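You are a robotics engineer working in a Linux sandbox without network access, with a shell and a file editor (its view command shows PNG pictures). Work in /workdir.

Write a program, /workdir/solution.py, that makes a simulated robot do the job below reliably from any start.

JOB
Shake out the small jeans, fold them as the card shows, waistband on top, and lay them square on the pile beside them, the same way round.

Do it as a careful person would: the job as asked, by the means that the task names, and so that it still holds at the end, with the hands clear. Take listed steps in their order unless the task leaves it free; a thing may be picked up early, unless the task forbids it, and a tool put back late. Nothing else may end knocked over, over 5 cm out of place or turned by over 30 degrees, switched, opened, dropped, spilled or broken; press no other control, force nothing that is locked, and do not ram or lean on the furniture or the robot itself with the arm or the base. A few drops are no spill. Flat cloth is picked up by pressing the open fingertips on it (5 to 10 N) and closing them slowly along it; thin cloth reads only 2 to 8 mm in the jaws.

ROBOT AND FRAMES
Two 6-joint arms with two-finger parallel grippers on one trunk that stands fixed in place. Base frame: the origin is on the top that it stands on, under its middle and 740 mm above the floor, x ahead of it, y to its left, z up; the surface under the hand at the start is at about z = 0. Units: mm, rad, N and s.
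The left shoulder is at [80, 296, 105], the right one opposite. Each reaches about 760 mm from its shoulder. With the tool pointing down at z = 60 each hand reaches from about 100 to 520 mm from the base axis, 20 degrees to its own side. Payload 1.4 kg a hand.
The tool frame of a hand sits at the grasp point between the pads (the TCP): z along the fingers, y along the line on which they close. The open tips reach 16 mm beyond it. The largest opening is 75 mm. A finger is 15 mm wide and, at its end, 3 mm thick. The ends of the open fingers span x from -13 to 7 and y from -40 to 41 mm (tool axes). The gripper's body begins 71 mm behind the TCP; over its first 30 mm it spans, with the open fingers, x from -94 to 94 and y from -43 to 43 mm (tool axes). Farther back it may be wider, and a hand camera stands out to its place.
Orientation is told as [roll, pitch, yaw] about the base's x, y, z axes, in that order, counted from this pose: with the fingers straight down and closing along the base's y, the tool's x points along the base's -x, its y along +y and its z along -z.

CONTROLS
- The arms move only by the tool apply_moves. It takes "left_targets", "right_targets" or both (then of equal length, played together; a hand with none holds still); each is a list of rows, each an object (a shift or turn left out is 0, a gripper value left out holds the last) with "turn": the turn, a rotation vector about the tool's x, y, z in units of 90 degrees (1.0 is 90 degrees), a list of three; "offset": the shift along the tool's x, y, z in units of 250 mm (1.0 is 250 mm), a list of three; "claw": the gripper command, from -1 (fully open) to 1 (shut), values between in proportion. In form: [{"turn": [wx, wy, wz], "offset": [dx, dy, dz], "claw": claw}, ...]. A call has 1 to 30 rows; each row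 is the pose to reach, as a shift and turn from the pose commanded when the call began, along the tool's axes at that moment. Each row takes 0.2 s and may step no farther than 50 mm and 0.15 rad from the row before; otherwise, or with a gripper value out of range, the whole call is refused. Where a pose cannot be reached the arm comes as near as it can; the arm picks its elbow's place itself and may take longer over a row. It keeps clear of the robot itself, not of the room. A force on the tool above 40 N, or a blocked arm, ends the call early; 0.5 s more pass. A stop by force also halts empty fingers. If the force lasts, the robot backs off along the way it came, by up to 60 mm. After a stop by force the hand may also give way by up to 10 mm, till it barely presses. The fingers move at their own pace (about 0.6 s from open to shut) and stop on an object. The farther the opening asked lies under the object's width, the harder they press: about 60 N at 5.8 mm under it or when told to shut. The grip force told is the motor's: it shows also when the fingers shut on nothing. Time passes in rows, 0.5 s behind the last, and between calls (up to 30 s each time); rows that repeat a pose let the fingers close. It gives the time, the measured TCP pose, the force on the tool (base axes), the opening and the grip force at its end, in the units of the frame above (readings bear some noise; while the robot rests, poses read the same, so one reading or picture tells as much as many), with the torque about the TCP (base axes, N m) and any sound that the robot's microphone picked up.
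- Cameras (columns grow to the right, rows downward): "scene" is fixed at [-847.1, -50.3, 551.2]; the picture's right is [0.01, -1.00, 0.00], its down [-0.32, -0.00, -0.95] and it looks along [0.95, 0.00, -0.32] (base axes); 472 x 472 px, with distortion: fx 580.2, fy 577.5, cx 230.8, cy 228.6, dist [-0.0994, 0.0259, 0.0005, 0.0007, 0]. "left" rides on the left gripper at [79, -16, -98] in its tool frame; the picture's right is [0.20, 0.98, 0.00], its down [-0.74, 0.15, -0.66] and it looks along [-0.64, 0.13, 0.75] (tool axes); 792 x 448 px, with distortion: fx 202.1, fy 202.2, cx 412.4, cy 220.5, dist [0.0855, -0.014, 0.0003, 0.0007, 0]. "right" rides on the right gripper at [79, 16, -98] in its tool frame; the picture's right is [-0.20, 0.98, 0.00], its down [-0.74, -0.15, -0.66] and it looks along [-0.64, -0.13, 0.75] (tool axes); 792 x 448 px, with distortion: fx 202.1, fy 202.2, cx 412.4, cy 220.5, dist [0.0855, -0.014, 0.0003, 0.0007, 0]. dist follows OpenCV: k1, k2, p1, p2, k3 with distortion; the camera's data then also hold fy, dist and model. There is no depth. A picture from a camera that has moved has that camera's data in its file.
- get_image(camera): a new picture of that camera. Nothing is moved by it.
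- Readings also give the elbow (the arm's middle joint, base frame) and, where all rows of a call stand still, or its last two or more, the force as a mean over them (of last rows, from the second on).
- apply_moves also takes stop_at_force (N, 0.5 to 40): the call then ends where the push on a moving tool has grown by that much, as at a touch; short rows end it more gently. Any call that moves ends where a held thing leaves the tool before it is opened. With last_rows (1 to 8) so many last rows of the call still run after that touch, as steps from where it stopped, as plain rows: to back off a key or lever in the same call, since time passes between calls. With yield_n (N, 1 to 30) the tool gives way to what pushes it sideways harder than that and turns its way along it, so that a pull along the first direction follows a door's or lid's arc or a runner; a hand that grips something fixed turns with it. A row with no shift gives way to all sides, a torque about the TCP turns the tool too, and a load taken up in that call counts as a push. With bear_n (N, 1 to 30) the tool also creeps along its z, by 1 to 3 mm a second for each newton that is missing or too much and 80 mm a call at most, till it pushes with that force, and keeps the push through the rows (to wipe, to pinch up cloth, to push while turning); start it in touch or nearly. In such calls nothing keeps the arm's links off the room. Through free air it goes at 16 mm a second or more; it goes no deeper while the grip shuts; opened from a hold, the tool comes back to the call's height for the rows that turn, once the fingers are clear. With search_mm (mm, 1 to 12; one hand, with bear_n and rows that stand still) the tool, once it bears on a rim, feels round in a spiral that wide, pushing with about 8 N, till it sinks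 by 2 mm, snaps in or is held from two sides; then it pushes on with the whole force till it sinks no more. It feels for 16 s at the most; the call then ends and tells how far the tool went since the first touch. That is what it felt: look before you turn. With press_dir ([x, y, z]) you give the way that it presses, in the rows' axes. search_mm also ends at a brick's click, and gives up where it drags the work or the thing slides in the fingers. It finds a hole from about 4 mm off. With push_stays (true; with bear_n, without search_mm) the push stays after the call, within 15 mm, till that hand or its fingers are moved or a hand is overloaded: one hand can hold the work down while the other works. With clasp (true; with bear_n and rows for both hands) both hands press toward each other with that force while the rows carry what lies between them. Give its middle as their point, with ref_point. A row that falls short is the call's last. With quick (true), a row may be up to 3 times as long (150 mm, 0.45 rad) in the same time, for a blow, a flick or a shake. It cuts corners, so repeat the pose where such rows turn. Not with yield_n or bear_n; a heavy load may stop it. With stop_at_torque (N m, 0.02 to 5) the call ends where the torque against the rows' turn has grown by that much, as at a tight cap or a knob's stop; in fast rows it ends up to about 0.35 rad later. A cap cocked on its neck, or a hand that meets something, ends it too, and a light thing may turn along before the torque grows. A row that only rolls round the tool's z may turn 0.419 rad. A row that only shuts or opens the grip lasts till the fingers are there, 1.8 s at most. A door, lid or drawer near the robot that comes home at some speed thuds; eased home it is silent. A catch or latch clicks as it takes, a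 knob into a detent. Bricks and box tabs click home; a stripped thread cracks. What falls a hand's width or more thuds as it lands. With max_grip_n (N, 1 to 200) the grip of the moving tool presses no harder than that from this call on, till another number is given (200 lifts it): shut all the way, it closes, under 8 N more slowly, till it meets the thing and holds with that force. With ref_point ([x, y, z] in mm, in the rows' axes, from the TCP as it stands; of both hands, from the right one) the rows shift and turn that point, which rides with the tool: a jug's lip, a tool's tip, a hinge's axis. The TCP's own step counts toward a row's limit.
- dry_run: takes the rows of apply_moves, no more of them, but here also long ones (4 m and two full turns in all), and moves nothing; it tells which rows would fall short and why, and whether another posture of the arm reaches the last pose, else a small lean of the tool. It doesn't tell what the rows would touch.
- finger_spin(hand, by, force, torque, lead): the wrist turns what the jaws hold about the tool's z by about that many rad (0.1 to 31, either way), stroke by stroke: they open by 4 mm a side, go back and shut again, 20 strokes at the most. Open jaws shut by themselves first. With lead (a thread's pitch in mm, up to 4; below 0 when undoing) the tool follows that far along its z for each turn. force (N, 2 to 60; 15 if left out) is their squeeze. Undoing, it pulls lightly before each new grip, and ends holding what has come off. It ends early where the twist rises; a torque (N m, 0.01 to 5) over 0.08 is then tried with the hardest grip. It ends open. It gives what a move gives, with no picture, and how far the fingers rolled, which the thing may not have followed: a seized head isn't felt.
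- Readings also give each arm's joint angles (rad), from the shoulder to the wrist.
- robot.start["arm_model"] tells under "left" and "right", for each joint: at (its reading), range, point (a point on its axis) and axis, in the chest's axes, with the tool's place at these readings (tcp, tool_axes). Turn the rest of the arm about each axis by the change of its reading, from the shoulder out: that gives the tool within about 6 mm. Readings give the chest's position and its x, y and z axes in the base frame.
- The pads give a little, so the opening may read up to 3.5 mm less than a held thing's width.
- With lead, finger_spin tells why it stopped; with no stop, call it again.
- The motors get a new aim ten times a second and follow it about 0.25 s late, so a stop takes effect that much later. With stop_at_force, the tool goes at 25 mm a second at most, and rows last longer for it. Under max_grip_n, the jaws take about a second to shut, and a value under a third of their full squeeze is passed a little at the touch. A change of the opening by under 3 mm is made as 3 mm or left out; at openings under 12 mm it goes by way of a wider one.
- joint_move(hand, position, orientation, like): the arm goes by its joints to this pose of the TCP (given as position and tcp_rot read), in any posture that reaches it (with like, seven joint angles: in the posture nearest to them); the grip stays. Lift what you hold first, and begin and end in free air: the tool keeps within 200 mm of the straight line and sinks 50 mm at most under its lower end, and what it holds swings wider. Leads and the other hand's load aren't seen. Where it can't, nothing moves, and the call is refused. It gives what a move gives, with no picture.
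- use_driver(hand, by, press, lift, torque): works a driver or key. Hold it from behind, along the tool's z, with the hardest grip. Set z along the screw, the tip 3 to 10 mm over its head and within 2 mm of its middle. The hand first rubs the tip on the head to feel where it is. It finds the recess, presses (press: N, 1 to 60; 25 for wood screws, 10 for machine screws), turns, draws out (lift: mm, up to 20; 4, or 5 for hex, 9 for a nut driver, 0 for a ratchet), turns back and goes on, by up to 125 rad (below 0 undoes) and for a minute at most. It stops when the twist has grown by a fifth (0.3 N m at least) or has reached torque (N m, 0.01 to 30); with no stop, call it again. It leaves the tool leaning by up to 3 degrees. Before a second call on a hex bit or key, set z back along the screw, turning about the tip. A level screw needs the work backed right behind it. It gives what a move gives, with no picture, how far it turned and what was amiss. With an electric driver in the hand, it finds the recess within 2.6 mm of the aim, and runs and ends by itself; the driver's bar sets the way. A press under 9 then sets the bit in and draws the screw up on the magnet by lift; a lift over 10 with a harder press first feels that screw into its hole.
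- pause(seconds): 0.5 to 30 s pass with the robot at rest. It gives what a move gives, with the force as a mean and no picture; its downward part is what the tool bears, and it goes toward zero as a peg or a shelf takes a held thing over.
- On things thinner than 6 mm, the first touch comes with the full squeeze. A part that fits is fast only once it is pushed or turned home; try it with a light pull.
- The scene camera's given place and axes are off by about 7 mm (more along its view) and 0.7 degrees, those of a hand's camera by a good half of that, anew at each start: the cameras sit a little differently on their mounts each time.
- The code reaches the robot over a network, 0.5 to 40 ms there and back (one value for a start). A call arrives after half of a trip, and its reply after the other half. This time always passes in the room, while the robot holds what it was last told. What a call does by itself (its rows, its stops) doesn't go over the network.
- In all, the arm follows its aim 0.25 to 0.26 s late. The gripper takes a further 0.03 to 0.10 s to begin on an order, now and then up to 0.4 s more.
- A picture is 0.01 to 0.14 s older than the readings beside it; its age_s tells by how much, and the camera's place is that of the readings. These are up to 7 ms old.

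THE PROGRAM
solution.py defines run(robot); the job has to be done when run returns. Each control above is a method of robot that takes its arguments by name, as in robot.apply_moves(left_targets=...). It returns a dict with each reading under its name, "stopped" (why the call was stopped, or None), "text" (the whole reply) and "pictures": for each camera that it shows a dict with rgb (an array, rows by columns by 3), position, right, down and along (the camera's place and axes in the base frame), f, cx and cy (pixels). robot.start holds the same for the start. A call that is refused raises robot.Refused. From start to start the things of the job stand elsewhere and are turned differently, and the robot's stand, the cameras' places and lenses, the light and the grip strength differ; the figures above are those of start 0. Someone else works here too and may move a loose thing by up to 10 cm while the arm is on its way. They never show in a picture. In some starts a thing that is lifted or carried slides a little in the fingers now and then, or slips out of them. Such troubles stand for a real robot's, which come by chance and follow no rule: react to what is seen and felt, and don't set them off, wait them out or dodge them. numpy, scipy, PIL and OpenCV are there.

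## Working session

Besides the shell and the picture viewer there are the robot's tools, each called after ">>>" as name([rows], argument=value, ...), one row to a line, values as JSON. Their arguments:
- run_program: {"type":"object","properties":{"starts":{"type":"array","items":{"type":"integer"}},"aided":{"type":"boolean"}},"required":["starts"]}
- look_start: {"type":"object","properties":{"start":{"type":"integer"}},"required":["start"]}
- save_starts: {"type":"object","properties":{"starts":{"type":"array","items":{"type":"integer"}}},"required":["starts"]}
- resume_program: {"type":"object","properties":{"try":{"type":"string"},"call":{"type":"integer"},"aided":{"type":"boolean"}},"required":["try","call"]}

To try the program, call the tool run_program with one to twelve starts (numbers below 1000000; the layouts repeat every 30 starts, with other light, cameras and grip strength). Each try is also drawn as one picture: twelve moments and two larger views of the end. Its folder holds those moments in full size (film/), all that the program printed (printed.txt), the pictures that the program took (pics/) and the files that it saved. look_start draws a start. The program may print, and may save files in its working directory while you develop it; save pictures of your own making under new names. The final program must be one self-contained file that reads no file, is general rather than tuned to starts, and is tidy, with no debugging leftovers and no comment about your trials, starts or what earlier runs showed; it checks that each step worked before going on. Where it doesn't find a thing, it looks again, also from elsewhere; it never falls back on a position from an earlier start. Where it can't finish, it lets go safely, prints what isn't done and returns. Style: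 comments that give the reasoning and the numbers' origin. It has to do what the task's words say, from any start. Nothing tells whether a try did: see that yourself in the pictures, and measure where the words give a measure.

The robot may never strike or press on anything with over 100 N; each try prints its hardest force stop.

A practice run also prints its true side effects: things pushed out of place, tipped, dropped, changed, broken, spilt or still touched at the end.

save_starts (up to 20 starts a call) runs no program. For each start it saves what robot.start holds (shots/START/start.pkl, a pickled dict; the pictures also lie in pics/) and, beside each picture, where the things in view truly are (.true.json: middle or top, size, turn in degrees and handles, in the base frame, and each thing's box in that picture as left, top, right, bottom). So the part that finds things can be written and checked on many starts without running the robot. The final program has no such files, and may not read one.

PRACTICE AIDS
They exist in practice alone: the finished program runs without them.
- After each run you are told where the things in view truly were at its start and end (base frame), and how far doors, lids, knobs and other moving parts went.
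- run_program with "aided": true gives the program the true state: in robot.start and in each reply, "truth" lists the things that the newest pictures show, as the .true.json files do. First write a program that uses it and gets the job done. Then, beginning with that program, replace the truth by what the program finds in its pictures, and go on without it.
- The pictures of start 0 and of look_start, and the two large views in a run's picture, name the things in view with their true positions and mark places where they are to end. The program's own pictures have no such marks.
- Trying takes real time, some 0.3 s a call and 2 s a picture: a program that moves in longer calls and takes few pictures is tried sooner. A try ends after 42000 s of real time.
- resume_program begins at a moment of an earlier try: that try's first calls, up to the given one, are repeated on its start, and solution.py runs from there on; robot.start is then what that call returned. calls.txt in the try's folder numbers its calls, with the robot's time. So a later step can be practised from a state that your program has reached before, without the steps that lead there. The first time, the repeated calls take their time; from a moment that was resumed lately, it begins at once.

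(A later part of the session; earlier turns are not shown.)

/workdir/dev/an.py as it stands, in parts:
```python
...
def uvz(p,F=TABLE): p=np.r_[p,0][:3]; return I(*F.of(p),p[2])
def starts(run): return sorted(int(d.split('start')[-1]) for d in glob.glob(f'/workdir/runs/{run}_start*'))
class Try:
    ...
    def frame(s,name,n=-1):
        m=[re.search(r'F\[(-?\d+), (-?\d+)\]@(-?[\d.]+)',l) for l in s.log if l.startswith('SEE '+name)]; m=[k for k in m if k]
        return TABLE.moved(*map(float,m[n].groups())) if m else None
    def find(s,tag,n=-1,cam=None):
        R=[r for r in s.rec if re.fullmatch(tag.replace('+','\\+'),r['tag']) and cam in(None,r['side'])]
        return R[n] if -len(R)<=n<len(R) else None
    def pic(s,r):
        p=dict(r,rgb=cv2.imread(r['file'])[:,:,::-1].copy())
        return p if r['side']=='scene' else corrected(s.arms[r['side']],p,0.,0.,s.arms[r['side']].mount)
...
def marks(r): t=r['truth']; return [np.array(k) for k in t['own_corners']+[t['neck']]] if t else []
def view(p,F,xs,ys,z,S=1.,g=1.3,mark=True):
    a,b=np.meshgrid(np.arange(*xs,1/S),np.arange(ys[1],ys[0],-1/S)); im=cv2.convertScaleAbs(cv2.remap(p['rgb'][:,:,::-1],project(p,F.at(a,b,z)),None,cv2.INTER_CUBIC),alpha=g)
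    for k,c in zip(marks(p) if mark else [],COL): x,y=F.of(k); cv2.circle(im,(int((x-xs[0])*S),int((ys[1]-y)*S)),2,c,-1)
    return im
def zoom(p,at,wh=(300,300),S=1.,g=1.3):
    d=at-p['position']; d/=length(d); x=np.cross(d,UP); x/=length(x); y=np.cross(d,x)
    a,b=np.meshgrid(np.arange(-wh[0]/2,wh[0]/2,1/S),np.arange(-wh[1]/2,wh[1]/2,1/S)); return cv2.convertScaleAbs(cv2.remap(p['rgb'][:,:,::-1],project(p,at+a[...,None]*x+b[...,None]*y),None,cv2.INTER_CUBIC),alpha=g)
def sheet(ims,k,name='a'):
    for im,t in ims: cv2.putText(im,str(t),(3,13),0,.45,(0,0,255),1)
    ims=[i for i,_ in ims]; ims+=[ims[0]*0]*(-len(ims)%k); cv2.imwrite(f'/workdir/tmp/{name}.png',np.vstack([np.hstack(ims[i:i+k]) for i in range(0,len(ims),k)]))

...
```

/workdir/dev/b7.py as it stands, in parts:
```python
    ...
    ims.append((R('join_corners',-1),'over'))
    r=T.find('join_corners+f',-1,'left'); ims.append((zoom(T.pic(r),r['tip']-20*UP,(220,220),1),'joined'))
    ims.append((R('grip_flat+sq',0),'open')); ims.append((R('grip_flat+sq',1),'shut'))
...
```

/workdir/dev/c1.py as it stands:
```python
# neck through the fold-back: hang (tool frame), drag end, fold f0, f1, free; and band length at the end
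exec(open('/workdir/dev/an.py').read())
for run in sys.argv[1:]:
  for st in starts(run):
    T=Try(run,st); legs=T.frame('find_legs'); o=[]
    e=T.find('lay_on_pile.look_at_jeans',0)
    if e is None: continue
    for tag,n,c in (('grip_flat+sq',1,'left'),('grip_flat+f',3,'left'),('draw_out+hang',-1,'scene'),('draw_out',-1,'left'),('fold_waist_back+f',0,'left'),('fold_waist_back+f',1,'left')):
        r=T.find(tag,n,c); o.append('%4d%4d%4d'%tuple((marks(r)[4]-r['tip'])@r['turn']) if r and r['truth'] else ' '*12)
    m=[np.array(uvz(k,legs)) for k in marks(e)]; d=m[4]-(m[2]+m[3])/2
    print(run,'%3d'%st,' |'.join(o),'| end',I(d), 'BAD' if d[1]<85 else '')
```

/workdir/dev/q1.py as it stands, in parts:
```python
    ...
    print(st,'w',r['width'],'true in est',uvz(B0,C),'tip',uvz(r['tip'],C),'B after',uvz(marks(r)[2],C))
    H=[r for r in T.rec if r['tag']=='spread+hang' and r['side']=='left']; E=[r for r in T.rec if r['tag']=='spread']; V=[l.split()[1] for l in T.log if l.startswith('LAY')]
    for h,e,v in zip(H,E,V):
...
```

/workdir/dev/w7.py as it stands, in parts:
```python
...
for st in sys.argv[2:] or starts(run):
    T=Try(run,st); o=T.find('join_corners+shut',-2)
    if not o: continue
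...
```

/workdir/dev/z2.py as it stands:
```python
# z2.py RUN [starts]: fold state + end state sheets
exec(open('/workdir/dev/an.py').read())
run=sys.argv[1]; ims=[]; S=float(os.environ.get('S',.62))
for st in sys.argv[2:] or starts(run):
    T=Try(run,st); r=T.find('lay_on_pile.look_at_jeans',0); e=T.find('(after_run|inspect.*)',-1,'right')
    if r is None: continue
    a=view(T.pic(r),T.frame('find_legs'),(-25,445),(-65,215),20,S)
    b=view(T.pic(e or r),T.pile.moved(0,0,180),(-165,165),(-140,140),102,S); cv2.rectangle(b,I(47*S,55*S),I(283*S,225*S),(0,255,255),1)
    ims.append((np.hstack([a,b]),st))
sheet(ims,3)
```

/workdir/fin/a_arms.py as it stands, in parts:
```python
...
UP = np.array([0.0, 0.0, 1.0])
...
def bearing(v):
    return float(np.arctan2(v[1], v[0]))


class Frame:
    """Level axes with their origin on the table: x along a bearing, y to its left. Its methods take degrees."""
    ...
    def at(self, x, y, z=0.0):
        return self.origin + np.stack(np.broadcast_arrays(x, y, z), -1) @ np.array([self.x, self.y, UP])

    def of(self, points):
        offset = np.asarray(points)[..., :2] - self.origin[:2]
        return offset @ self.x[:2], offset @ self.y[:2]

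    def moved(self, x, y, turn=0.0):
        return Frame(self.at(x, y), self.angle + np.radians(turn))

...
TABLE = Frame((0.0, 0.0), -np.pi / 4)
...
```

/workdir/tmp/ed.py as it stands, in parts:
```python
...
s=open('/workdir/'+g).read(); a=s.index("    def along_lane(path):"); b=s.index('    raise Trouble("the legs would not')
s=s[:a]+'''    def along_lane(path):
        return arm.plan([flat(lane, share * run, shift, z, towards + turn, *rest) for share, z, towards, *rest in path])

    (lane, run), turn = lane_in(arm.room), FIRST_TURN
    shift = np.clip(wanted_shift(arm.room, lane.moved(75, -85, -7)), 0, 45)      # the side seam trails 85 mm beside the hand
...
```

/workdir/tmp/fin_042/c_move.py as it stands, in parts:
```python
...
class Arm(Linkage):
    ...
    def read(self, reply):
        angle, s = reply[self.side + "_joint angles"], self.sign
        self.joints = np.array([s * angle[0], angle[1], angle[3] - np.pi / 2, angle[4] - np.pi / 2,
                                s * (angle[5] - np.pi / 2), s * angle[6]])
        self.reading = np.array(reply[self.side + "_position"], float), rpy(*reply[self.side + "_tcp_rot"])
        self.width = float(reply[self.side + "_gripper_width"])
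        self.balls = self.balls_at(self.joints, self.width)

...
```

```bash
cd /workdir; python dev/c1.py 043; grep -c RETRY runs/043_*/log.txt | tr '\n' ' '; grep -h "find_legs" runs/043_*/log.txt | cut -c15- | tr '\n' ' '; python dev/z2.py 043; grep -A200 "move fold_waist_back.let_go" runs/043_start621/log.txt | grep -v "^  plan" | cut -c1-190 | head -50
```

```text
043  48  -29 -26  78 |   4  82  17 |  -7  94  18 |  -1  80  20 | -12  79  37 | -38 -13  72 | end [-3, 102, -8] 
043  86   -2 -19  67 |  -4  34  61 | -15  56  47 |  -1  14  69 | -15  46  54 | -15 -25  70 | end [-4, 104, -2] 
043 294  -13 -35  60 |  -8  47  55 | -23  68  47 | -15  38  56 | -21  44  52 | -29 -32  61 | end [3, 111, 6] 
043 445  -16 -31  69 |  -1  65  33 | -11  74  25 |  -6  57  44 | -20  61  44 | -30 -20  75 | end [4, 104, 0] 
043 479  -21 -28  71 | -14  59  36 | -26  70  29 | -17  52  42 | -25  52  41 | -28 -31  66 | end [2, 108, 3] 
043 534  -38 -29  66 | -24  64  35 | -29  80  25 | -22  64  28 | -36  59  33 | -47 -21  64 | end [-12, 100, 1] 
043 548  -28 -22  68 | -27  55  49 | -38  69  38 | -31  42  59 | -34  44  51 | -40 -17  68 | end [-10, 111, -4] 
043 560  -12 -33  75 |  -9  68  39 | -18  79  30 | -10  59  46 | -21  60  48 | -27 -23  77 | end [0, 108, -2] 
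043 589  -23 -28  71 |  -9  77  29 | -26  93  22 | -16  71  34 | -25  66  39 | -41 -23  65 | end [-8, 106, -4] 
043 619   -9 -26  69 | -16  48  59 | -27  69  59 | -15   2  71 | -28  53  50 | -25 -26  72 | end [0, 108, -2] 
043 621  -46 -26  67 | -24  74  26 | -29  86   7 | -15  75  16 | -36  66  40 | -52 -15  72 | end [-5, 104, -12] 
043 718  -20 -35  77 |  -9  81  31 | -25  96  17 | -10  74  30 | -26  70  40 | -37 -27  77 | end [-4, 109, -1] 
runs/043_start294/log.txt:0 runs/043_start445/log.txt:0 runs/043_start479/log.txt:0 runs/043_start48/log.txt:0 runs/043_start534/log.txt:0 runs/043_start548/log.txt:0 runs/043_start560/log.txt:0 runs/043_start589/log.txt:0 runs/043_start619/log.txt:0 runs/043_start621/log.txt:0 runs/043_start718/log.txt:0 runs/043_start86/log.txt:0 (F[124, 117]@-19 119) (F[114, 70]@-8 130) (F[99, 71]@-7 130) (F[116, 72]@-5 131) (F[107, 95]@-15 134) (F[124, 101]@-16 141) (F[119, 86]@-15 141) (F[127, 97]@-16 141) (F[116, 70]@-6 127) (F[115, 68]@-9 131) (F[102, 80]@-9 125) (F[86, 69]@-9 132) (F[106, 85]@-10 128) (F[117, 107]@-23 149) (F[130, 116]@-26 143) (F[111, 65]@-14 126) (F[90, 80]@-6 124) (F[100, 76]@-14 140) (F[106, 98]@-11 133)   move fold_waist_back.let_go r 7 t 198.4 cpu 0.2 wall 2053 tip [364, 29, 142] err [0, -1, -3] F [0, -1, -2] w 25.9 
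PIC 57 fold_waist_back+free left tip [364, 29, 142] w 25.9 [[182, 177, 22], [246, 115, 1], [286, 66, 35], [296, 69, 20], [311, 170, 15]] top 45.0
  move lay_on_pile.look_at_pile r 20 t 203.2 cpu 0.0 wall 2060 tip [601, 59, 327] err [-2, 1, 2] F [2, 1, 1] w 14.0 
  move lay_on_pile.look_at_pile r 7 t 205.1 cpu 0.0 wall 2061 tip [733, 21, 354] err [-3, 1, 1] F [-2, 2, -2] w 14.0 
PIC 58 lay_on_pile.look_at_pile right tip [733, 21, 354] w 14.0 [[182, 177, 22], [246, 115, 1], [286, 66, 35], [296, 69, 20], [311, 170, 15]] top 46.0
SEE find_pile (F[691, 3]@90 238 186 72)
  move lay_on_pile.look_at_jeans r 15 t 208.9 cpu 0.3 wall 2064 tip [185, 237, 224] err [-1, 3, 0] F [0, 0, 0] w 14.0 
PIC 59 lay_on_pile.look_at_jeans right tip [185, 237, 224] w 14.0 [[182, 177, 22], [246, 115, 1], [286, 66, 35], [296, 69, 20], [311, 170, 15]] top 46.0
SEE find_band F[301, 106]@342
  move lay_on_pile.pinch r 10 t 213.3 cpu 1.9 wall 2069 tip [299, 108, 101] err [0, 2, 2] F [0, 0, 1] w 14.0 
PIC 60 lay_on_pile.pinch right tip [299, 108, 101] w 14.0 [[182, 177, 22], [246, 115, 1], [286, 66, 35], [296, 69, 20], [311, 170, 15]] top 46.0
SEE changed 0.00407
  move lay_on_pile.pinch r 3 t 214.5 cpu 0.1 wall 2071 tip [298, 107, 41] err [-1, 1, 5] F [1, 1, 0] w 74.9 
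  move lay_on_pile.touch_down r 2 t 215.4 cpu 0.0 wall 2072 tip [301, 106, 36] err [2, 0, 4] F [0, 0, 1] w 74.9 
  move lay_on_pile.touch_down r 4 t 216.8 cpu 0.0 wall 2083 tip [299, 107, 13] err [6, 37, 30] F [-2, -3, 12] w 74.9 
  move lay_on_pile.stroke r 11 t 219.5 cpu 0.0 wall 2112 tip [314, 102, 11] err [0, 43, 29] F [0, 3, 8] w 8.8 
HELD lay_on_pile.pinch 8.8
PIC 61 lay_on_pile.pinch+shut right tip [314, 102, 11] w 8.8 [[250, 199, 23], [288, 124, 1], [292, 71, 49], [301, 70, 27], [308, 168, 29]] top 49.0
  move lay_on_pile.let_go r 6 t 221.3 cpu 0.0 wall 2126 tip [325, 99, 60] err [1, 1, -2] F [-1, -1, -1] w 60.2 
PIC 62 lay_on_pile+free left tip [325, 99, 60] w 60.2 [[206, 179, 18], [269, 124, 2], [291, 66, 41], [303, 64, 21], [315, 168, 16]] top 47.0
  move lay_on_pile.look_at_jeans r 10 t 224.1 cpu 0.2 wall 2129 tip [235, 170, 269] err [-2, -1, -1] F [1, 0, 1] w 13.6 
PIC 63 lay_on_pile.look_at_jeans right tip [235, 170, 269] w 13.6 [[206, 179, 18], [269, 124, 2], [291, 66, 41], [303, 64, 21], [315, 168, 16]] top 47.0
SEE find_band F[302, 98]@343
  move lay_on_pile.pinch r 10 t 228.4 cpu 1.8 wall 2133 tip [305, 97, 100] err [0, -1, 1] F [2, 1, 0] w 13.6 
PIC 64 lay_on_pile.pinch right tip [305, 97, 100] w 13.6 [[206, 179, 18], [269, 124, 2], [291, 66, 41], [303, 64, 21], [315, 168, 16]] top 47.0
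SEE changed 0.00197
  move lay_on_pile.pinch r 3 t 229.7 cpu 0.1 wall 2134 tip [306, 99, 39] err [1, 1, 3] F [-1, 0, 1] w 74.9 
  move lay_on_pile.touch_down r 2 t 230.6 cpu 0.0 wall 2136 tip [305, 98, 35] err [1, 2, 1] F [0, 0, 1] w 74.9 
  move lay_on_pile.touch_down r 4 t 231.9 cpu 0.0 wall 2144 tip [304, 97, 15] err [6, 37, 31] F [-1, -1, 12] w 74.5 
  move lay_on_pile.stroke r 11 t 234.6 cpu 0.0 wall 2170 tip [321, 93, 12] err [2, 44, 29] F [-1, 2, 9] w 8.8 
HELD lay_on_pile.pinch 8.8
PIC 65 lay_on_pile.pinch+shut right tip [321, 93, 12] w 8.8 [[267, 185, 32], [296, 120, 1], [301, 69, 50], [308, 64, 26], [315, 165, 27]] top 50.0
  move lay_on_pile.let_go r 6 t 236.4 cpu 0.0 wall 2184 tip [329, 89, 60] err [-1, -1, -2] F [-1, 0, -2] w 59.8 
PIC 66 lay_on_pile+free left tip [329, 89, 60] w 59.8 [[226, 174, 25], [280, 119, 2], [299, 60, 39], [310, 56, 22], [321, 161, 16]] top 48.0
  move lay_on_pile.look_at_jeans r 11 t 239.3 cpu 0.2 wall 2187 tip [206, 180, 232] err [1, -1, 0] F [1, 0, 1] w 14.3 
PIC 67 lay_on_pile.look_at_jeans right tip [206, 180, 232] w 14.3 [[226, 174, 25], [280, 119, 2], [299, 60, 39], [310, 56, 22], [321, 161, 16]] top 48.0
SEE find_band F[312, 91]@344
  move lay_on_pile.pinch r 10 t 243.6 cpu 1.7 wall 2191 tip [319, 90, 99] err [0, 1, 0] F [0, 1, 1] w 14.3 
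PIC 68 lay_on_pile.pinch right tip [319, 90, 99] w 14.3 [[226, 174, 25], [280, 119, 2], [299, 60, 39], [310, 56, 22], [321, 161, 16]] top 48.0
SEE changed 0.000693
  move lay_on_pile.pinch r 3 t 244.8 cpu 0.1 wall 2193 tip [319, 91, 38] err [0, 2, 2] F [1, 0, 2] w 74.5 
  move lay_on_pile.touch_down r 2 t 245.7 cpu 0.0 wall 2193 tip [320, 88, 35] err [0, 1, 1] F [-1, 0, -1] w 74.5 
  move lay_on_pile.touch_down r 4 t 247.0 cpu 0.0 wall 2200 tip [319, 87, 14] err [8, 37, 30] F [0, -1, 10] w 74.5 
  move lay_on_pile.stroke r 11 t 250.3 cpu 0.0 wall 2232 tip [335, 83, 12] err [4, 44, 30] F [0, 3, 7] w 9.1 
HELD lay_on_pile.pinch 9.1
PIC 69 lay_on_pile.pinch+shut right tip [335, 83, 12] w 9.1 [[284, 173, 36], [311, 113, 1], [315, 57, 49], [321, 54, 28], [327, 156, 29]] top 50.0
  move lay_on_pile.let_go r 6 t 252.0 cpu 0.0 wall 2246 tip [345, 81, 60] err [0, -1, -2] F [-1, 0, -1] w 60.2 
PIC 70 lay_on_pile+free left tip [345, 81, 60] w 60.2 [[254, 168, 29], [296, 112, 2], [313, 52, 41], [325, 47, 23], [332, 154, 17]] top 48.0
  move give_up l 1 t 253.0 cpu 0.0 wall 2248 tip [84, 229, 346] err [0, -1, 2] F [0, -1, 0] w 45.5 
SQ left 45 45.5
```

View /workdir/tmp/a.png

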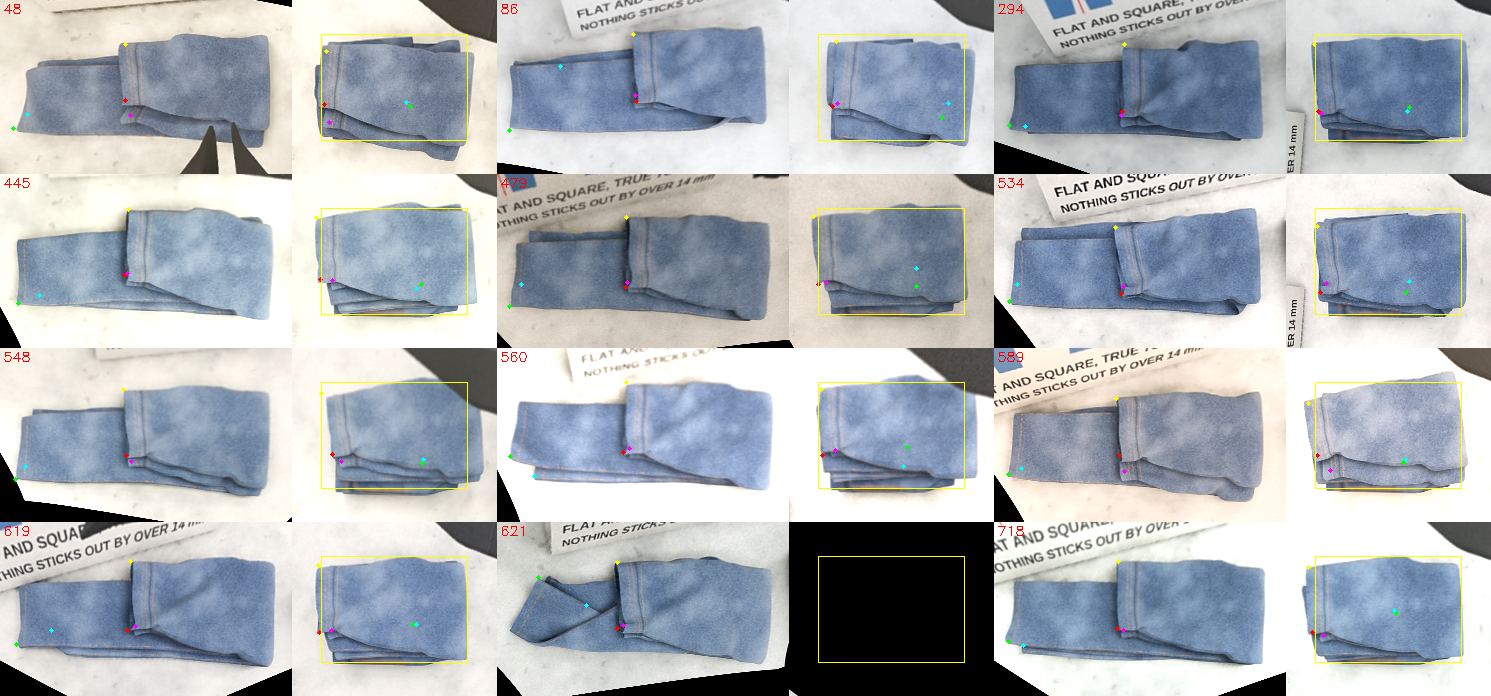

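```bash
cd /workdir; cat dev/b2.py; grep -n "draw_out\|find_legs\|lane_in\|find_card\|fold_waist" runs/043_start621/log.txt | grep -v "  plan" | cut -c1-170; cat > dev/c4.py <<'E'
exec(open('/workdir/dev/an.py').read())
ims=[]
for a in sys.argv[1:]:
    T=Try(*a.split('/'))
    for r in T.rec:
        if r['tag'] in('draw_out','fold_waist_back+free') and r['side']=='left': ims.append((view(T.pic(r),TABLE,(-20,480),(-20,320),6,.75),a+' '+r['tag']))
        if r['tag']=='draw_out+hang' and r['side']=='scene': ims.append((cv2.resize(zoom(T.pic(r),r['tip']-340*UP+TABLE.at(40,0),(1060,720),.4),(375,255)),'hang'))
sheet(ims,4)
E
python dev/c4.py 043/621
```

```text
# b2.py RUNS: legs after each drag (left camera), with measures
exec(open('/workdir/dev/an.py').read())
ims=[]
for run in sys.argv[1:]:
  for st in starts(run):
    T=Try(run,st); lane=lane_in(T.room)[0]
    for n in range(6):
        r=T.find('draw_out',n,'left')
        if r is None: continue
        p=T.pic(r); legs,w=find_legs(T.room,p,lane)[:2]
        pts=nearest(loose_cloth(T.room,Chart(p,6.)),lane.at(200,-45)); x,y=legs.of(pts)
        ms=[15,30,50,80,110,140,170,200,230,260]
        lo=[y[abs(x-m)<3].min(initial=99) for m in ms]; hi=[y[abs(x-m)<3].max(initial=0) for m in ms]
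        print(run,'%3d'%st,n,'w %3.0f'%w,'lo',''.join('%4d'%k for k in lo),' hi',''.join('%4d'%k for k in hi),'A',I(*legs.of(marks(r)[0])),'B',I(*legs.of(marks(r)[1])))
        ims.append((view(p,legs,(-25,345),(-35,175),6,.68),'%s/%d.%d'%(run[1:],st,n)))
sheet(ims,6)
21:SEE find_card (F[401, 192]@0 230)
137:SEE lane_in (F[26, 138]@-6 510)
139:  move draw_out r 9 t 143.6 cpu 0.4 wall 1333 tip [21, 178, 633] err [-9, 8, -17] F [0, -2, -5] w 4.9 
140:PIC 40 draw_out+f left tip [21, 178, 633] w 4.9 [[42, 250, 75], [59, 168, 77], [-37, 117, 656], [-45, 136, 641], [-64, 192, 598]] top 661.0
141:  move draw_out.shake r 10 t 146.2 cpu 0.0 wall 1362 tip [26, 171, 638] err [-4, 1, -12] F [0, -1, -4] w 4.9 
142:PIC 41 draw_out+hang left tip [26, 171, 638] w 4.9 [[68, 209, 78], [79, 137, 83], [-33, 110, 661], [-41, 129, 645], [-57, 179, 598]] top 666.0
143:PIC 42 draw_out+hang scene tip [26, 171, 638] w 4.9 [[67, 209, 78], [82, 139, 83], [-33, 110, 661], [-41, 129, 645], [-59, 184, 602]] top 666.0
145:  move draw_out r 2 t 147.8 cpu 0.7 wall 1379 tip [23, 175, 640] err [-10, 6, -20] F [0, 0, -4] w 4.9 
146:  move draw_out r 21 t 152.6 cpu 0.0 wall 1439 tip [537, 117, 199] err [-2, 3, 1] F [0, -1, 0] w 4.9 
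147:PIC 43 draw_out+f left tip [537, 117, 199] w 4.9 [[166, 213, 18], [238, 139, 1], [515, 74, 265], [498, 86, 249], [456, 128, 202]] top 265.0
148:  move draw_out l 7 t 154.5 cpu 0.0 wall 1465 tip [84, 230, 345] err [0, 0, 1] F [0, 0, 0] w 14.3 
149:PIC 44 draw_out left tip [537, 117, 199] w 4.9 [[166, 213, 18], [238, 139, 1], [515, 74, 264], [498, 86, 248], [457, 132, 203]] top 264.0
150:SEE find_legs (F[117, 107]@-23 149)
151:  move draw_out l 7 t 156.7 cpu 0.1 wall 1496 tip [30, 411, 333] err [0, -1, -1] F [0, -1, 2] w 14.3 
153:  move draw_out r 17 t 161.2 cpu 0.6 wall 1555 tip [22, 179, 624] err [-8, 8, -26] F [1, -1, -4] w 4.9 
154:PIC 45 draw_out+f left tip [22, 179, 624] w 4.9 [[22, 243, 64], [49, 171, 68], [-21, 112, 653], [-31, 127, 632], [-61, 174, 583]] top 657.0
155:  move draw_out.shake r 10 t 163.8 cpu 0.0 wall 1592 tip [26, 176, 635] err [-4, 5, -15] F [0, -1, -4] w 4.9 
156:PIC 46 draw_out+hang left tip [26, 176, 635] w 4.9 [[49, 223, 74], [81, 148, 80], [-15, 108, 664], [-25, 123, 645], [-54, 167, 594]] top 668.0
157:PIC 47 draw_out+hang scene tip [26, 176, 635] w 4.9 [[49, 221, 74], [83, 150, 81], [-15, 108, 664], [-25, 123, 645], [-57, 170, 597]] top 668.0
159:  move draw_out r 2 t 165.5 cpu 0.7 wall 1615 tip [25, 177, 640] err [-8, 11, -22] F [-1, 0, -4] w 4.9 
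160:  move draw_out r 21 t 170.2 cpu 0.0 wall 1678 tip [537, 119, 200] err [-2, 2, 0] F [1, 0, 0] w 4.9 
161:PIC 48 draw_out+f left tip [537, 119, 200] w 4.9 [[184, 218, 11], [252, 144, 1], [520, 76, 266], [502, 86, 250], [457, 127, 203]] top 266.0
162:  move draw_out l 7 t 172.2 cpu 0.0 wall 1705 tip [83, 230, 345] err [-1, 0, 1] F [1, 0, 0] w 14.3 
163:PIC 49 draw_out left tip [537, 119, 200] w 4.9 [[184, 218, 11], [252, 144, 1], [520, 76, 266], [502, 86, 250], [457, 130, 205]] top 266.0
164:SEE find_legs (F[130, 116]@-26 143)
165:  move draw_out l 7 t 174.2 cpu 0.1 wall 1734 tip [31, 413, 334] err [1, 1, 0] F [0, 0, 0] w 14.3 
167:  move draw_out r 17 t 179.0 cpu 0.7 wall 1800 tip [25, 154, 639] err [-2, 5, -11] F [-1, 2, 1] w 4.9 
168:PIC 50 draw_out+f left tip [25, 154, 639] w 4.9 [[38, 211, 78], [28, 132, 80], [-49, 108, 664], [-50, 128, 645], [-53, 182, 597]] top 669.0
169:  move draw_out.shake r 10 t 181.8 cpu 0.0 wall 1833 tip [26, 148, 643] err [-1, -1, -7] F [1, -1, -4] w 4.9 
170:PIC 51 draw_out+hang left tip [26, 148, 643] w 4.9 [[69, 173, 82], [84, 104, 89], [-46, 101, 669], [-48, 122, 651], [-52, 177, 604]] top 674.0
171:PIC 52 draw_out+hang scene tip [26, 148, 643] w 4.9 [[70, 173, 82], [85, 105, 89], [-46, 101, 669], [-48, 122, 651], [-52, 178, 605]] top 674.0
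173:  move draw_out r 2 t 183.5 cpu 0.7 wall 1855 tip [22, 151, 643] err [-7, 2, -12] F [0, 1, 0] w 4.9 
174:  move draw_out r 21 t 188.2 cpu 0.0 wall 1921 tip [531, 93, 195] err [-2, 0, 0] F [0, 1, 1] w 4.9 
175:PIC 53 draw_out+f left tip [531, 93, 195] w 4.9 [[182, 176, 22], [245, 114, 1], [498, 58, 259], [484, 71, 240], [458, 124, 191]] top 259.0
176:  move draw_out l 7 t 190.2 cpu 0.0 wall 1950 tip [84, 231, 346] err [0, 1, 2] F [1, 0, 0] w 14.3 
177:PIC 54 draw_out left tip [531, 93, 195] w 4.9 [[182, 176, 22], [245, 114, 1], [498, 58, 260], [484, 71, 240], [459, 127, 193]] top 260.0
178:SEE find_legs (F[111, 65]@-14 126)
180:  move fold_waist_back r 14 t 194.1 cpu 0.6 wall 2004 tip [396, 127, 100] err [1, -2, -5] F [-2, -2, 0] w 4.9 
181:PIC 55 fold_waist_back+f left tip [396, 127, 100] w 4.9 [[182, 177, 22], [246, 115, 1], [329, 84, 119], [337, 95, 97], [342, 150, 36]] top 123.0
182:  move fold_waist_back r 8 t 196.3 cpu 0.0 wall 2034 tip [361, 92, 29] err [0, 0, 1] F [0, 0, 0] w 4.9 
183:PIC 56 fold_waist_back+f left tip [361, 92, 29] w 4.9 [[182, 177, 22], [246, 115, 1], [293, 71, 65], [300, 75, 40], [311, 167, 15]] top 68.0
185:  move fold_waist_back.let_go r 7 t 198.4 cpu 0.2 wall 2053 tip [364, 29, 142] err [0, -1, -3] F [0, -1, -2] w 25.9 
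186:PIC 57 fold_waist_back+free left tip [364, 29, 142] w 25.9 [[182, 177, 22], [246, 115, 1], [286, 66, 35], [296, 69, 20], [311, 170, 15]] top 45.0
```

View /workdir/tmp/a.png

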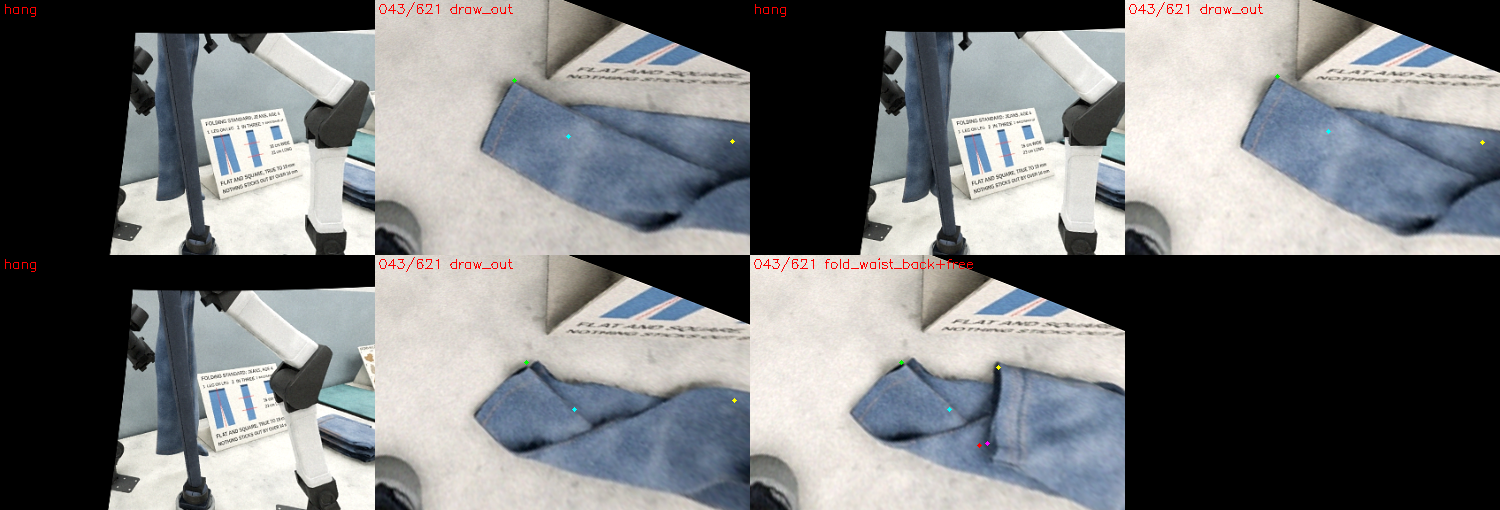

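```bash
cd /workdir; cat > dev/c5.py <<'E'
# offset of halves by stage (|A-neck|-|B-neck|, and along the length), hem corners in the hang
exec(open('/workdir/dev/an.py').read())
for run in sys.argv[1:]:
  for st in starts(run):
    T=Try(run,st); legs=T.frame('find_legs'); o=[]
    e=T.find('lay_on_pile.look_at_jeans',0)
    if e is None: continue
    for tag,n,c in (('join_corners+f',-1,'left'),('hoist+f',-1,'left'),('grip_flat+f',1,'left'),('grip_flat+sq',1,'left')):
        r=T.find(tag,n,c)
        if r and r['truth']:
            m=marks(r); o.append('%4d%4d%4d'%tuple((m[3]-m[2])@r['turn']))
        else: o.append(' '*12)
    m=[np.array(uvz(k,legs)) for k in marks(e)]
    h=T.find('draw_out+hang',0,'scene'); hm=marks(h); d=T.find('draw_out',0,'left'); dm=marks(d); l0=T.frame('find_legs',0)
    print(run[1:],'%3d'%st,'|'.join(o),'|end%4d%4d'%tuple((m[3]-m[2])[:2]),'|curl%4d'%((hm[4]-h['tip'])@h['turn'])[1],'|A%4d%4d B%4d%4d'%(*TABLE.of(hm[0]-h['tip']),*TABLE.of(hm[1]-h['tip'])),'|A%4d B%4d%4d'%(l0.of(dm[0])[1],*l0.of(dm[1])))
E
python dev/c5.py 040 041 042 043
```

```text
40  34   -5   3   0|  -4   2  -6|  -3   2  -6|  10  30  19 |end   3 -12 |curl  68 |A  13 -54 B  52 -33 |A  10 B  38  22
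40  61    0   2  10|   0   3  12|   0   3  12|  26  24  33 |end   1   0 |curl  53 |A   8 -45 B  43 -49 |A  24 B  38  15
40  85    0   2  17|   1   3  14|   0   3  12|   1  13  12 |end   5  -4 |curl  82 |A  14 -57 B  47 -30 |A   9 B  34  36
40  97   -3   5   4|   0   2   9|   0   3   9|   5  17  15 |end   1   2 |curl  71 |A  12 -61 B  48 -56 |A  12 B  16  11
40 126    4   1  17|   4   3  13|   5   3  13|   1   8  14 |end   7   5 |curl -16 |A   4 -20 B  46  -7 |A   8 B  42  21
40 159    5   3   8|   7   3   1|   7   3   0|   5  10  -2 |end   9 -13 |curl  66 |A  63  24 B  61 -45 |A 118 B  59   2
40 188   -2   2   8|   0   2   4|   1   2   3|   0   7   4 |end   3  -7 |curl  78 |A  12 -52 B  50 -31 |A   2 B  24  19
40 223    0   1  18|   1   1  17|   0   4  17|   0   6  16 |end   0  15 |curl  37 |A  17 -57 B  50 -57 |A  15 B  24   2
40 250   -5   4   7|  -1   3   8|  -5   2   9|   0   5  11 |end  -3  -4 |curl  67 |A  -9 -80 B  62 -45 |A   4 B  32  25
40 287   -9   2 -14|  -7   1 -18|  -7   1 -18| -11   1 -19 |end   4 -29 |curl  70 |A  38 -23 B  57  -8 |A   4 B 112  94
40 316    4   2  25|   4   0  24|   3   2  24|   2  12  24 |end   5  14 |curl  71 |A  13 -32 B  53 -27 |A   8 B  37   8
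40 358   10   3   5|  11   2   0|  12   2  -1|  10   8   2 |end  11  -2 |curl  85 |A  -3 -29 B  29 -30 |A  24 B  51  38
41  48   -1   3  14|  -3   4  18|   0   4  18|   1  16  15 |end   0  -4 |curl -41 |A  20 -27 B  57   6 |A  49 B  80  78
41  86   -6   3   7|  -6   1   5|  -7   1   5|  -2   6   7 |end  -2  -2 |curl  61 |A  11 -61 B  62 -44 |A  10 B  21  28
41 119    3   0  22|   4   1  19|   4   1  19|   1   6  19 |end   0  21 |curl -37 |A  -1 -34 B  32  -5 |A   1 B  33  65
41 147    5   2   7|   7   2   3|   7   2   2|   4   9   2 |end   8  -3 |curl  76 |A  45   6 B  36 -44 |A  65 B  45  14
41 165  -10   4   2|  -7   3  -2|  -6   2  -2| -11   8  -7 |end   6 -29 |curl -29 |A  19 -19 B  60 -19 |A   9 B  80 123
41 200    2   3  15|   9   1  21|   2   3  22|   5  11  22 |end  17   8 |curl  65 |A  68   5 B  48 -81 |A 102 B  17  13
41 221   -5   2   6|  -4   3   2|  -4   3   2|  -6   8   1 |end  -1  -8 |curl -36 |A   7 -33 B  44 -26 |A   6 B  28   2
41 259    1   1   5|   2   1   0|   3   2   0|  -2   6   0 |end   4  -7 |curl  82 |A   2 -22 B  33 -17 |A   9 B  25  25
41 294    2   4  27|   7   2  29|   7   3  29|   9   7  32 |end  15  18 |curl -21 |A   5 -31 B  54 -19 |A  12 B  42  12
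41 312    0   2  24|   4   1  23|   1   4  23|   4   8  23 |end   5   8 |curl  72 |A   2 -43 B  46 -29 |A   9 B  22  15
41 330    0   1  20|   6   3  21|   3   3  22|  12  15  27 |end   1   7 |curl  66 |A   4 -45 B  51 -35 |A  15 B  34   8
41 381    0   1  12|   0   2   7|   0   2   7|   0  10   8 |end   1   0 |curl  76 |A   3 -52 B  43 -37 |A   8 B  50  48
42  48   -2   3  12|   0   1  14|  -4   2  12|  -1  15  13 |end  25  -2 |curl  80 |A  21 -44 B  50 -24 |A  12 B  11  35
42  86    2   2  -3|   2   1  -9|   4   1 -10|   4   6  -8 |end   5 -14 |curl  89 |A  36 -61 B  61 -39 |A   0 B  25  20
42 119    3   2   6|   5   3   1|   6   2   0|   4   5  -4 |end   6  -8 |curl  71 |A  11 -52 B  30 -16 |A   1 B  32  35
42 126    1   2  14|   4   3   9|   4   3   9|   0   8  11 |end   0   5 |curl  76 |A  -4 -14 B  24 -17 |A  11 B  33  12
42 147    7   3  10|   9   2  10|  11   2  11|   6  11   7 |end   5   1 |curl  45 |A  -6 -11 B  30 -24 |A  23 B   3   5
42 159    0   4  15|   2   0  13|   1   2  12|   7  17  21 |end   2  19 |curl  31 |A  12  -3 B  24 -37 |A  67 B  13   1
42 165   -2   2  -8|  -1   1 -13|  -2   0 -14|  -4   8  -8 |end   3 -14 |curl  71 |A  15 -40 B  43 -38 |A  47 B  21  22
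42 200    6   3  11|   6   2   9|   8   2   9|   9   8   9 |end  13   0 |curl  84 |A  35   5 B  43 -51 |A  68 B  34   8
42 221    1   3  13|   2   2  14|   2   3  14|   1  11  16 |end  -3   9 |curl  59 |A -21 -46 B  38 -29 |A   5 B  24  17
42 250    1   2   5|   4   2   4|   4   3   5|   3   6   8 |end   1  -5 |curl  64 |A  17 -49 B  48 -30 |A  13 B  19  32
42 287    0   3  18|   3   3  13|   4   3  12|   2   5  10 |end   6   1 |curl  50 |A  21 -27 B  46 -21 |A   3 B  20  12
42 294    6   3  11|   8   2  11|   8   3  12|  12   8   8 |end  13   3 |curl  92 |A  31 -26 B  50 -33 |A  11 B  55  20
43  48   -1   2  -5|  -1   1 -11|  -1   2 -12|   0   8 -11 |end   8 -24 |curl  94 |A  36 -20 B  59  -9 |A   6 B  20  28
43  86   -2   3  14|   3   1  17|  -1   3  17|   6  11  21 |end  -2   8 |curl  53 |A -24 -69 B  49 -55 |A   0 B  11  26
43 294   -3   2  14|  -4   1   8|  -6   3   8|  -5  10  10 |end  -2  -6 |curl  68 |A -18 -25 B  39 -25 |A  12 B  25  10
43 445   -1   3   9|   3   1  12|   0   4  12|   2   8  13 |end   6   2 |curl  74 |A  12 -43 B  49 -41 |A   3 B  40  17
43 479   -2   3  19|   5  -2  18|   0   3  20|   3   7  20 |end   3   7 |curl  70 |A -14 -64 B  27 -30 |A   0 B  17  34
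43 534   -1   0  26|   2   0  25|   2   2  26|   5   9  28 |end   2  12 |curl  81 |A   6 -45 B  57 -17 |A   9 B  37  33
43 548    0   2   6|   1   2   2|   3   2   3|   0   4   0 |end  10  -8 |curl  69 |A  29 -43 B  49 -27 |A   0 B  17  20
43 560    7   2  15|  12   1  14|   8   3  18|  13  10  18 |end  11   7 |curl  79 |A  -6 -23 B  45 -43 |A  40 B  34   7
43 589   -5   3  -4|  -6   2 -11|  -4   1 -11|  -6   7 -12 |end   9 -25 |curl  93 |A   0 -32 B  25 -28 |A   6 B  21  15
43 619    7   3   9|  10   2   5|  11   3   5|  20  17  18 |end  13   7 |curl  71 |A  -1 -46 B  35 -54 |A  27 B  61  35
43 621    5   3  20|   6   4  17|   6   4  17|   7  12  18 |end  10   4 |curl  87 |A  41  38 B  56 -31 |A 116 B  98  76
43 718    5   2   7|   5   2   3|   6   2   3|   6   8   4 |end  10  -4 |curl  96 |A  14 -24 B  49 -30 |A  22 B  23  15
```

```bash
cd /workdir; grep "^PIC" runs/043_start589/log.txt | sed -n 15,36p | cut -c1-150; cat > dev/c6.py <<'E'
exec(open('/workdir/dev/an.py').read())
D=[]
for run in sys.argv[1:]:
  for st in starts(run):
    T=Try(run,st); r=T.find('join_corners',-1,'right'); s=T.find('join_corners+shut',-2,'right'); h=T.find('hoist+f',-1,'left'); g=T.find('spread+hang',-1,'scene')
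    t=lambda r,i:(marks(r)[i]-r['tip'])@r['turn']
    F=Frame(s['tip'],bearing(s['turn'][:,1])); F=F.moved(-s['width']/2,0)
    D.append(np.r_[int(run),st,t(g,2)[2],t(r,2),F.of(marks(r)[3]),marks(r)[3][2],F.of(marks(s)[2]),marks(s)[2][2],F.of(marks(s)[3]),marks(s)[3][2],t(h,2)[2],t(h,3)[2],t(h,3)[2]-t(h,2)[2]])
D=np.array(D); D=D[D[:,-1].argsort()]
print('run st  Bhang  Bover(3)  A before(3)  B pinned(3) A pinned(3) Bz Az diff')
for d in D: print(''.join('%4d'%k+('|' if i in(1,2,5,8,11,14) else '') for i,k in enumerate(d)))
print(D.std(0)); print(np.round(np.corrcoef(D.T)[-1],2).tolist())
E
python dev/c6.py 040 041 042 043
```

```text
PIC 14 take_corner.pinch right tip [315, 102, 88] w 14.4 [[423, -137, 9], [142, -134, 25], [315, 112, 11], [197, 107, 2], [245, 177, 4]] top 70.0
PIC 15 take_corner.pinch+shut right tip [304, 110, 3] w 3.6 [[424, -137, 9], [142, -134, 25], [308, 111, 2], [198, 106, 2], [251, 175, 3]] top 70.0
PIC 16 take_corner+f left tip [105, 96, 643] w 3.2 [[125, 8, 6], [-41, 170, 34], [93, 98, 638], [110, 62, 436], [110, 78, 534]] top 638.0
PIC 17 spread+hang left tip [107, 91, 653] w 3.2 [[128, -4, 6], [24, 148, 33], [95, 92, 649], [115, 55, 450], [113, 72, 546]] top 649.0
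PIC 18 spread+hang scene tip [107, 91, 653] w 3.2 [[128, -4, 6], [30, 152, 33], [95, 92, 649], [121, 62, 450], [116, 75, 546]] top 649.0
PIC 19 spread+f left tip [484, 129, 234] w 3.2 [[128, -2, 8], [14, 158, 5], [489, 132, 235], [467, 136, 16], [490, 141, 124]] top 241.0
PIC 20 spread+f left tip [438, -169, 37] w 3.2 [[117, -1, 8], [15, 173, 3], [443, -165, 36], [472, 52, 8], [455, -65, 11]] top 52.0
PIC 21 spread left tip [438, -169, 37] w 3.2 [[117, -1, 8], [15, 173, 3], [443, -165, 36], [472, 52, 9], [456, -64, 11]] top 52.0
PIC 22 join_corners+f left tip [436, -48, 103] w 3.2 [[117, -1, 8], [15, 173, 3], [441, -47, 103], [477, 58, 8], [454, -54, 20]] top 109.0
PIC 23 join_corners right tip [436, -48, 103] w 3.2 [[117, -1, 8], [15, 173, 3], [441, -47, 103], [477, 58, 8], [454, -54, 20]] top 109.0
PIC 24 join_corners+f left tip [448, 36, 54] w 3.2 [[117, -1, 8], [15, 173, 3], [452, 35, 53], [482, 69, 6], [459, -42, 20]] top 66.0
PIC 25 join_corners right tip [448, 36, 54] w 3.2 [[117, -1, 8], [15, 173, 3], [452, 35, 53], [482, 69, 6], [459, -42, 20]] top 66.0
PIC 26 join_corners+f left tip [463, 60, 51] w 3.2 [[117, -1, 8], [15, 173, 3], [467, 58, 49], [487, 84, 4], [469, -26, 14]] top 67.0
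PIC 27 join_corners right tip [463, 60, 51] w 3.2 [[117, -1, 8], [15, 173, 3], [467, 58, 49], [487, 84, 4], [469, -26, 14]] top 67.0
PIC 28 join_corners+shut right tip [468, 94, 3] w 48.0 [[117, -1, 8], [15, 173, 3], [465, 75, 5], [486, 90, 4], [472, -18, 18]] top 67.0
PIC 29 join_corners+shut right tip [465, 87, 5] w 7.2 [[117, -1, 8], [15, 173, 3], [469, 84, 4], [474, 87, 8], [477, -7, 18]] top 65.0
PIC 30 join_corners+f left tip [465, 85, 50] w 7.2 [[117, -1, 8], [15, 173, 3], [469, 84, 47], [475, 86, 51], [479, -3, 17]] top 66.0
PIC 31 hoist+f left tip [11, 165, 637] w 4.4 [[-65, 122, 8], [3, 112, 4], [-8, 170, 632], [0, 160, 633], [57, 209, 580]] top 643.0
PIC 32 grip_flat+f left tip [121, 115, 299] w 4.4 [[39, 120, 5], [40, 122, 3], [113, 119, 298], [122, 115, 306], [115, 196, 243]] top 314.0
PIC 33 grip_flat+f left tip [118, 120, 307] w 4.4 [[39, 120, 5], [40, 122, 3], [111, 120, 305], [118, 110, 306], [56, 204, 313]] top 323.0
PIC 34 grip_flat+sq left tip [120, 119, 307] w 75.2 [[39, 120, 5], [40, 122, 3], [116, 122, 308], [119, 105, 312], [57, 204, 313]] top 323.0
PIC 35 grip_flat+sq right tip [120, 119, 307] w 75.2 [[39, 120, 5], [40, 122, 3], [117, 122, 308], [120, 105, 312], [56, 203, 313]] top 323.0
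run st  Bhang  Bover(3)  A before(3)  B pinned(3) A pinned(3) Bz Az diff
  40 287|   0|  -8   0   1|  24 -14  12|  10  -8  11|  31 -20  12|   0 -18 -18
  42 165|   9|  -7  -1   2|  19 -12  11|   2  -5   9|  25 -11   7|   9  -3 -13
  43 589|   3|  -4  -1   1|  21 -21   4|   4  -4   5|  26 -17   4|  13   2 -11
  43  48|   3|  -5   0   3|  21 -14   5|   3  -5   5|  27 -13   4|   8  -2 -11
  42  86|  -6|  -8   0   1|  19 -14   4|   6  -7   5|  24 -13   3|   2  -6  -9
  40  34|  -2| -11  -2  -4|  18  -9  12|   6 -11  12|  18 -18  10|   1  -5  -6
  41 165|   0|  -9  -1  -5|  20 -21   2|  11  -5  12|  33 -20   3|   1   0  -2
  40 358|  -2| -12   0  -5|  27  -8  10|   3 -13  14|  22  -9   4|   4   3   0
  41 259|   4|  -9   0   1|  21 -13  10|   8  -7  13|  26 -13   3|   5   5   0
  42 119|  -4| -15   0  -9|  18 -16   9|  11 -13  12|  24 -17   5|  -1   0   1
  40 159|  -2|  -9   0  -4|  26 -12   9|  10  -7  20|  32  -8   6|  -6  -5   1
  41 221|  -6| -11  -1  -5|  26 -16  12|   8  -9  19|  23 -15   8|  -7  -5   2
  43 548|   1| -12   0   0|  18 -12  10|   8 -11  13|  22 -17   4|  -3   0   2
  43 718|   8|  -8   0   5|  19 -14   9|   7  -7  13|  21 -12   3|   7  10   3
  41 147|  -5| -11  -1  -9|  21 -17   4|   2 -13  15|  22 -16   2|   0   3   3
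  40 188|  -3| -13   0 -11|  19 -16  10|  14  -9  13|  23 -15   6|  -1   2   4
  42 250|   6|  -8   0   0|  18 -11  12|   6  -8  11|  25 -11   5|   0   4   4
  41  86|  -7| -10   0   0|  15 -20   2|   2  -7   5|  16 -18   2|   3   8   5
  43 619|  -3|  -9  -1  -2|  17  -9  10|   9  -7  11|  17  -9   2|   0   5   5
  41 381|  -4| -11   0  -6|  21 -11  11|   8 -12  11|  16 -18   4|  -1   6   7
  40 250|   3|  -6   1   0|  17 -16   2|   4  -5   5|  18 -14   2|  11  20   8
  43 294|   8|  -9   0   2|  14 -17   3|   2  -9  10|  12 -17   1|   7  16   8
  40  97|  -2| -13  -1  -7|  22 -13  12|  11 -10  13|  21 -17   7|   3  12   9
  42 126|  -3| -15   0  -9|  30 -13  10|  13 -11  22|  28 -12   7| -12  -3   9
  42 200|   0| -10  -1 -11|  10 -13   3|  11  -8  13|  17 -13   3|   0   9   9
  42 147|  -4| -12  -1  -6|  38  -7   2|   9 -10  18|  35  -3   2|  -3   6  10
  42 294|   0| -12  -1  -9|  15 -16   5|  10 -12  14|  21 -15   4|   4  15  11
  40  61|  -3| -11  -1  -5|  17  -8  11|   6 -11  12|  13 -17   4|  -1  10  12
  43 445|   0| -10  -1   5|  16 -16   2|   4 -10   9|  15 -16   1|   0  13  12
  42 159|  -3| -12   0  -4|  18 -22   2|   5 -14  13|  20 -18   2|   1  14  13
  42 287|  -6| -12  -1 -11|  23 -18   8|  21  -5  22|  36 -15   5| -14  -1  13
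  40 126|  -1| -15  -2  -5|  20 -18   5|  12  -9  21|  28 -15   3| -10   3  13
  40  85|  -1| -12   0  -8|  15 -16   2|  10 -11  12|  11 -16   2|   0  14  14
  43 560|  -5| -12   0  -9|  16 -12  10|  12 -11  12|  14 -11   2|  -1  12  14
  42  48|   4| -10   0   3|  19 -17   3|   6  -8  12|  18 -15   2|  -2  12  14
  42 221|  -8| -13   0  -8|  16 -20   2|   3 -14  14|  12 -17   1|  -4  10  14
  40 223|  -9| -10  -2  -8|   9 -15   2|   8  -9  11|   7 -13   2|  -8   8  17
  43  86| -14|  -6   0  -4|  14 -15   2|  12  -4  10|  18 -14   2| -10   6  17
  43 621|  -8| -12   0 -12|  17 -18   2|  19 -13  21|  26 -17   3| -10   7  17
  43 479|  -6| -12   0 -10|  15 -20   2|  12 -11  12|  10 -18   2|   0  18  18
  41  48|  -8| -12   0 -10|  21 -18   2|  16 -10  14|  25 -19   3|  -8  10  18
  41 119|  -9| -14   0 -10|  20 -18  11|  21  -8  25|  29 -16   3| -18   0  19
  41 200|  -7| -11   0  -8|  14 -15   2|   4 -13  14|  10 -15   1|   0  20  21
  41 330|  -1|  -9   0  -7|  19 -14  12|  16  -5  22|  29 -15   6|  -6  15  21
  41 312|  -4| -14  -1  -7|  14 -18   2|   8 -11  21|  11 -15   2|  -3  20  23
  40 316|  -6| -10   0 -12|  15 -20   2|  20 -12  18|  20 -20   2|  -9  14  24
  43 534|   0| -10   0 -11|  13 -18   2|  16  -9  18|  16 -17   2|  -4  20  25
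  41 294|  -1| -12   0  -9|  20 -12  11|  16  -7  22|  22  -6   1| -11  17  29
[  1.1 175.4   5.1   2.5   0.8   5.2   4.9   3.6   4.1   5.1   2.7   5.    7.    3.5   2.4   6.8   8.6  10.6]
[0.0, 0.1, -0.42, -0.46, 0.06, -0.58, -0.35, -0.23, -0.34, 0.5, -0.28, 0.55, -0.38, 0.01, -0.58, -0.59, 0.77, 1.0]
```

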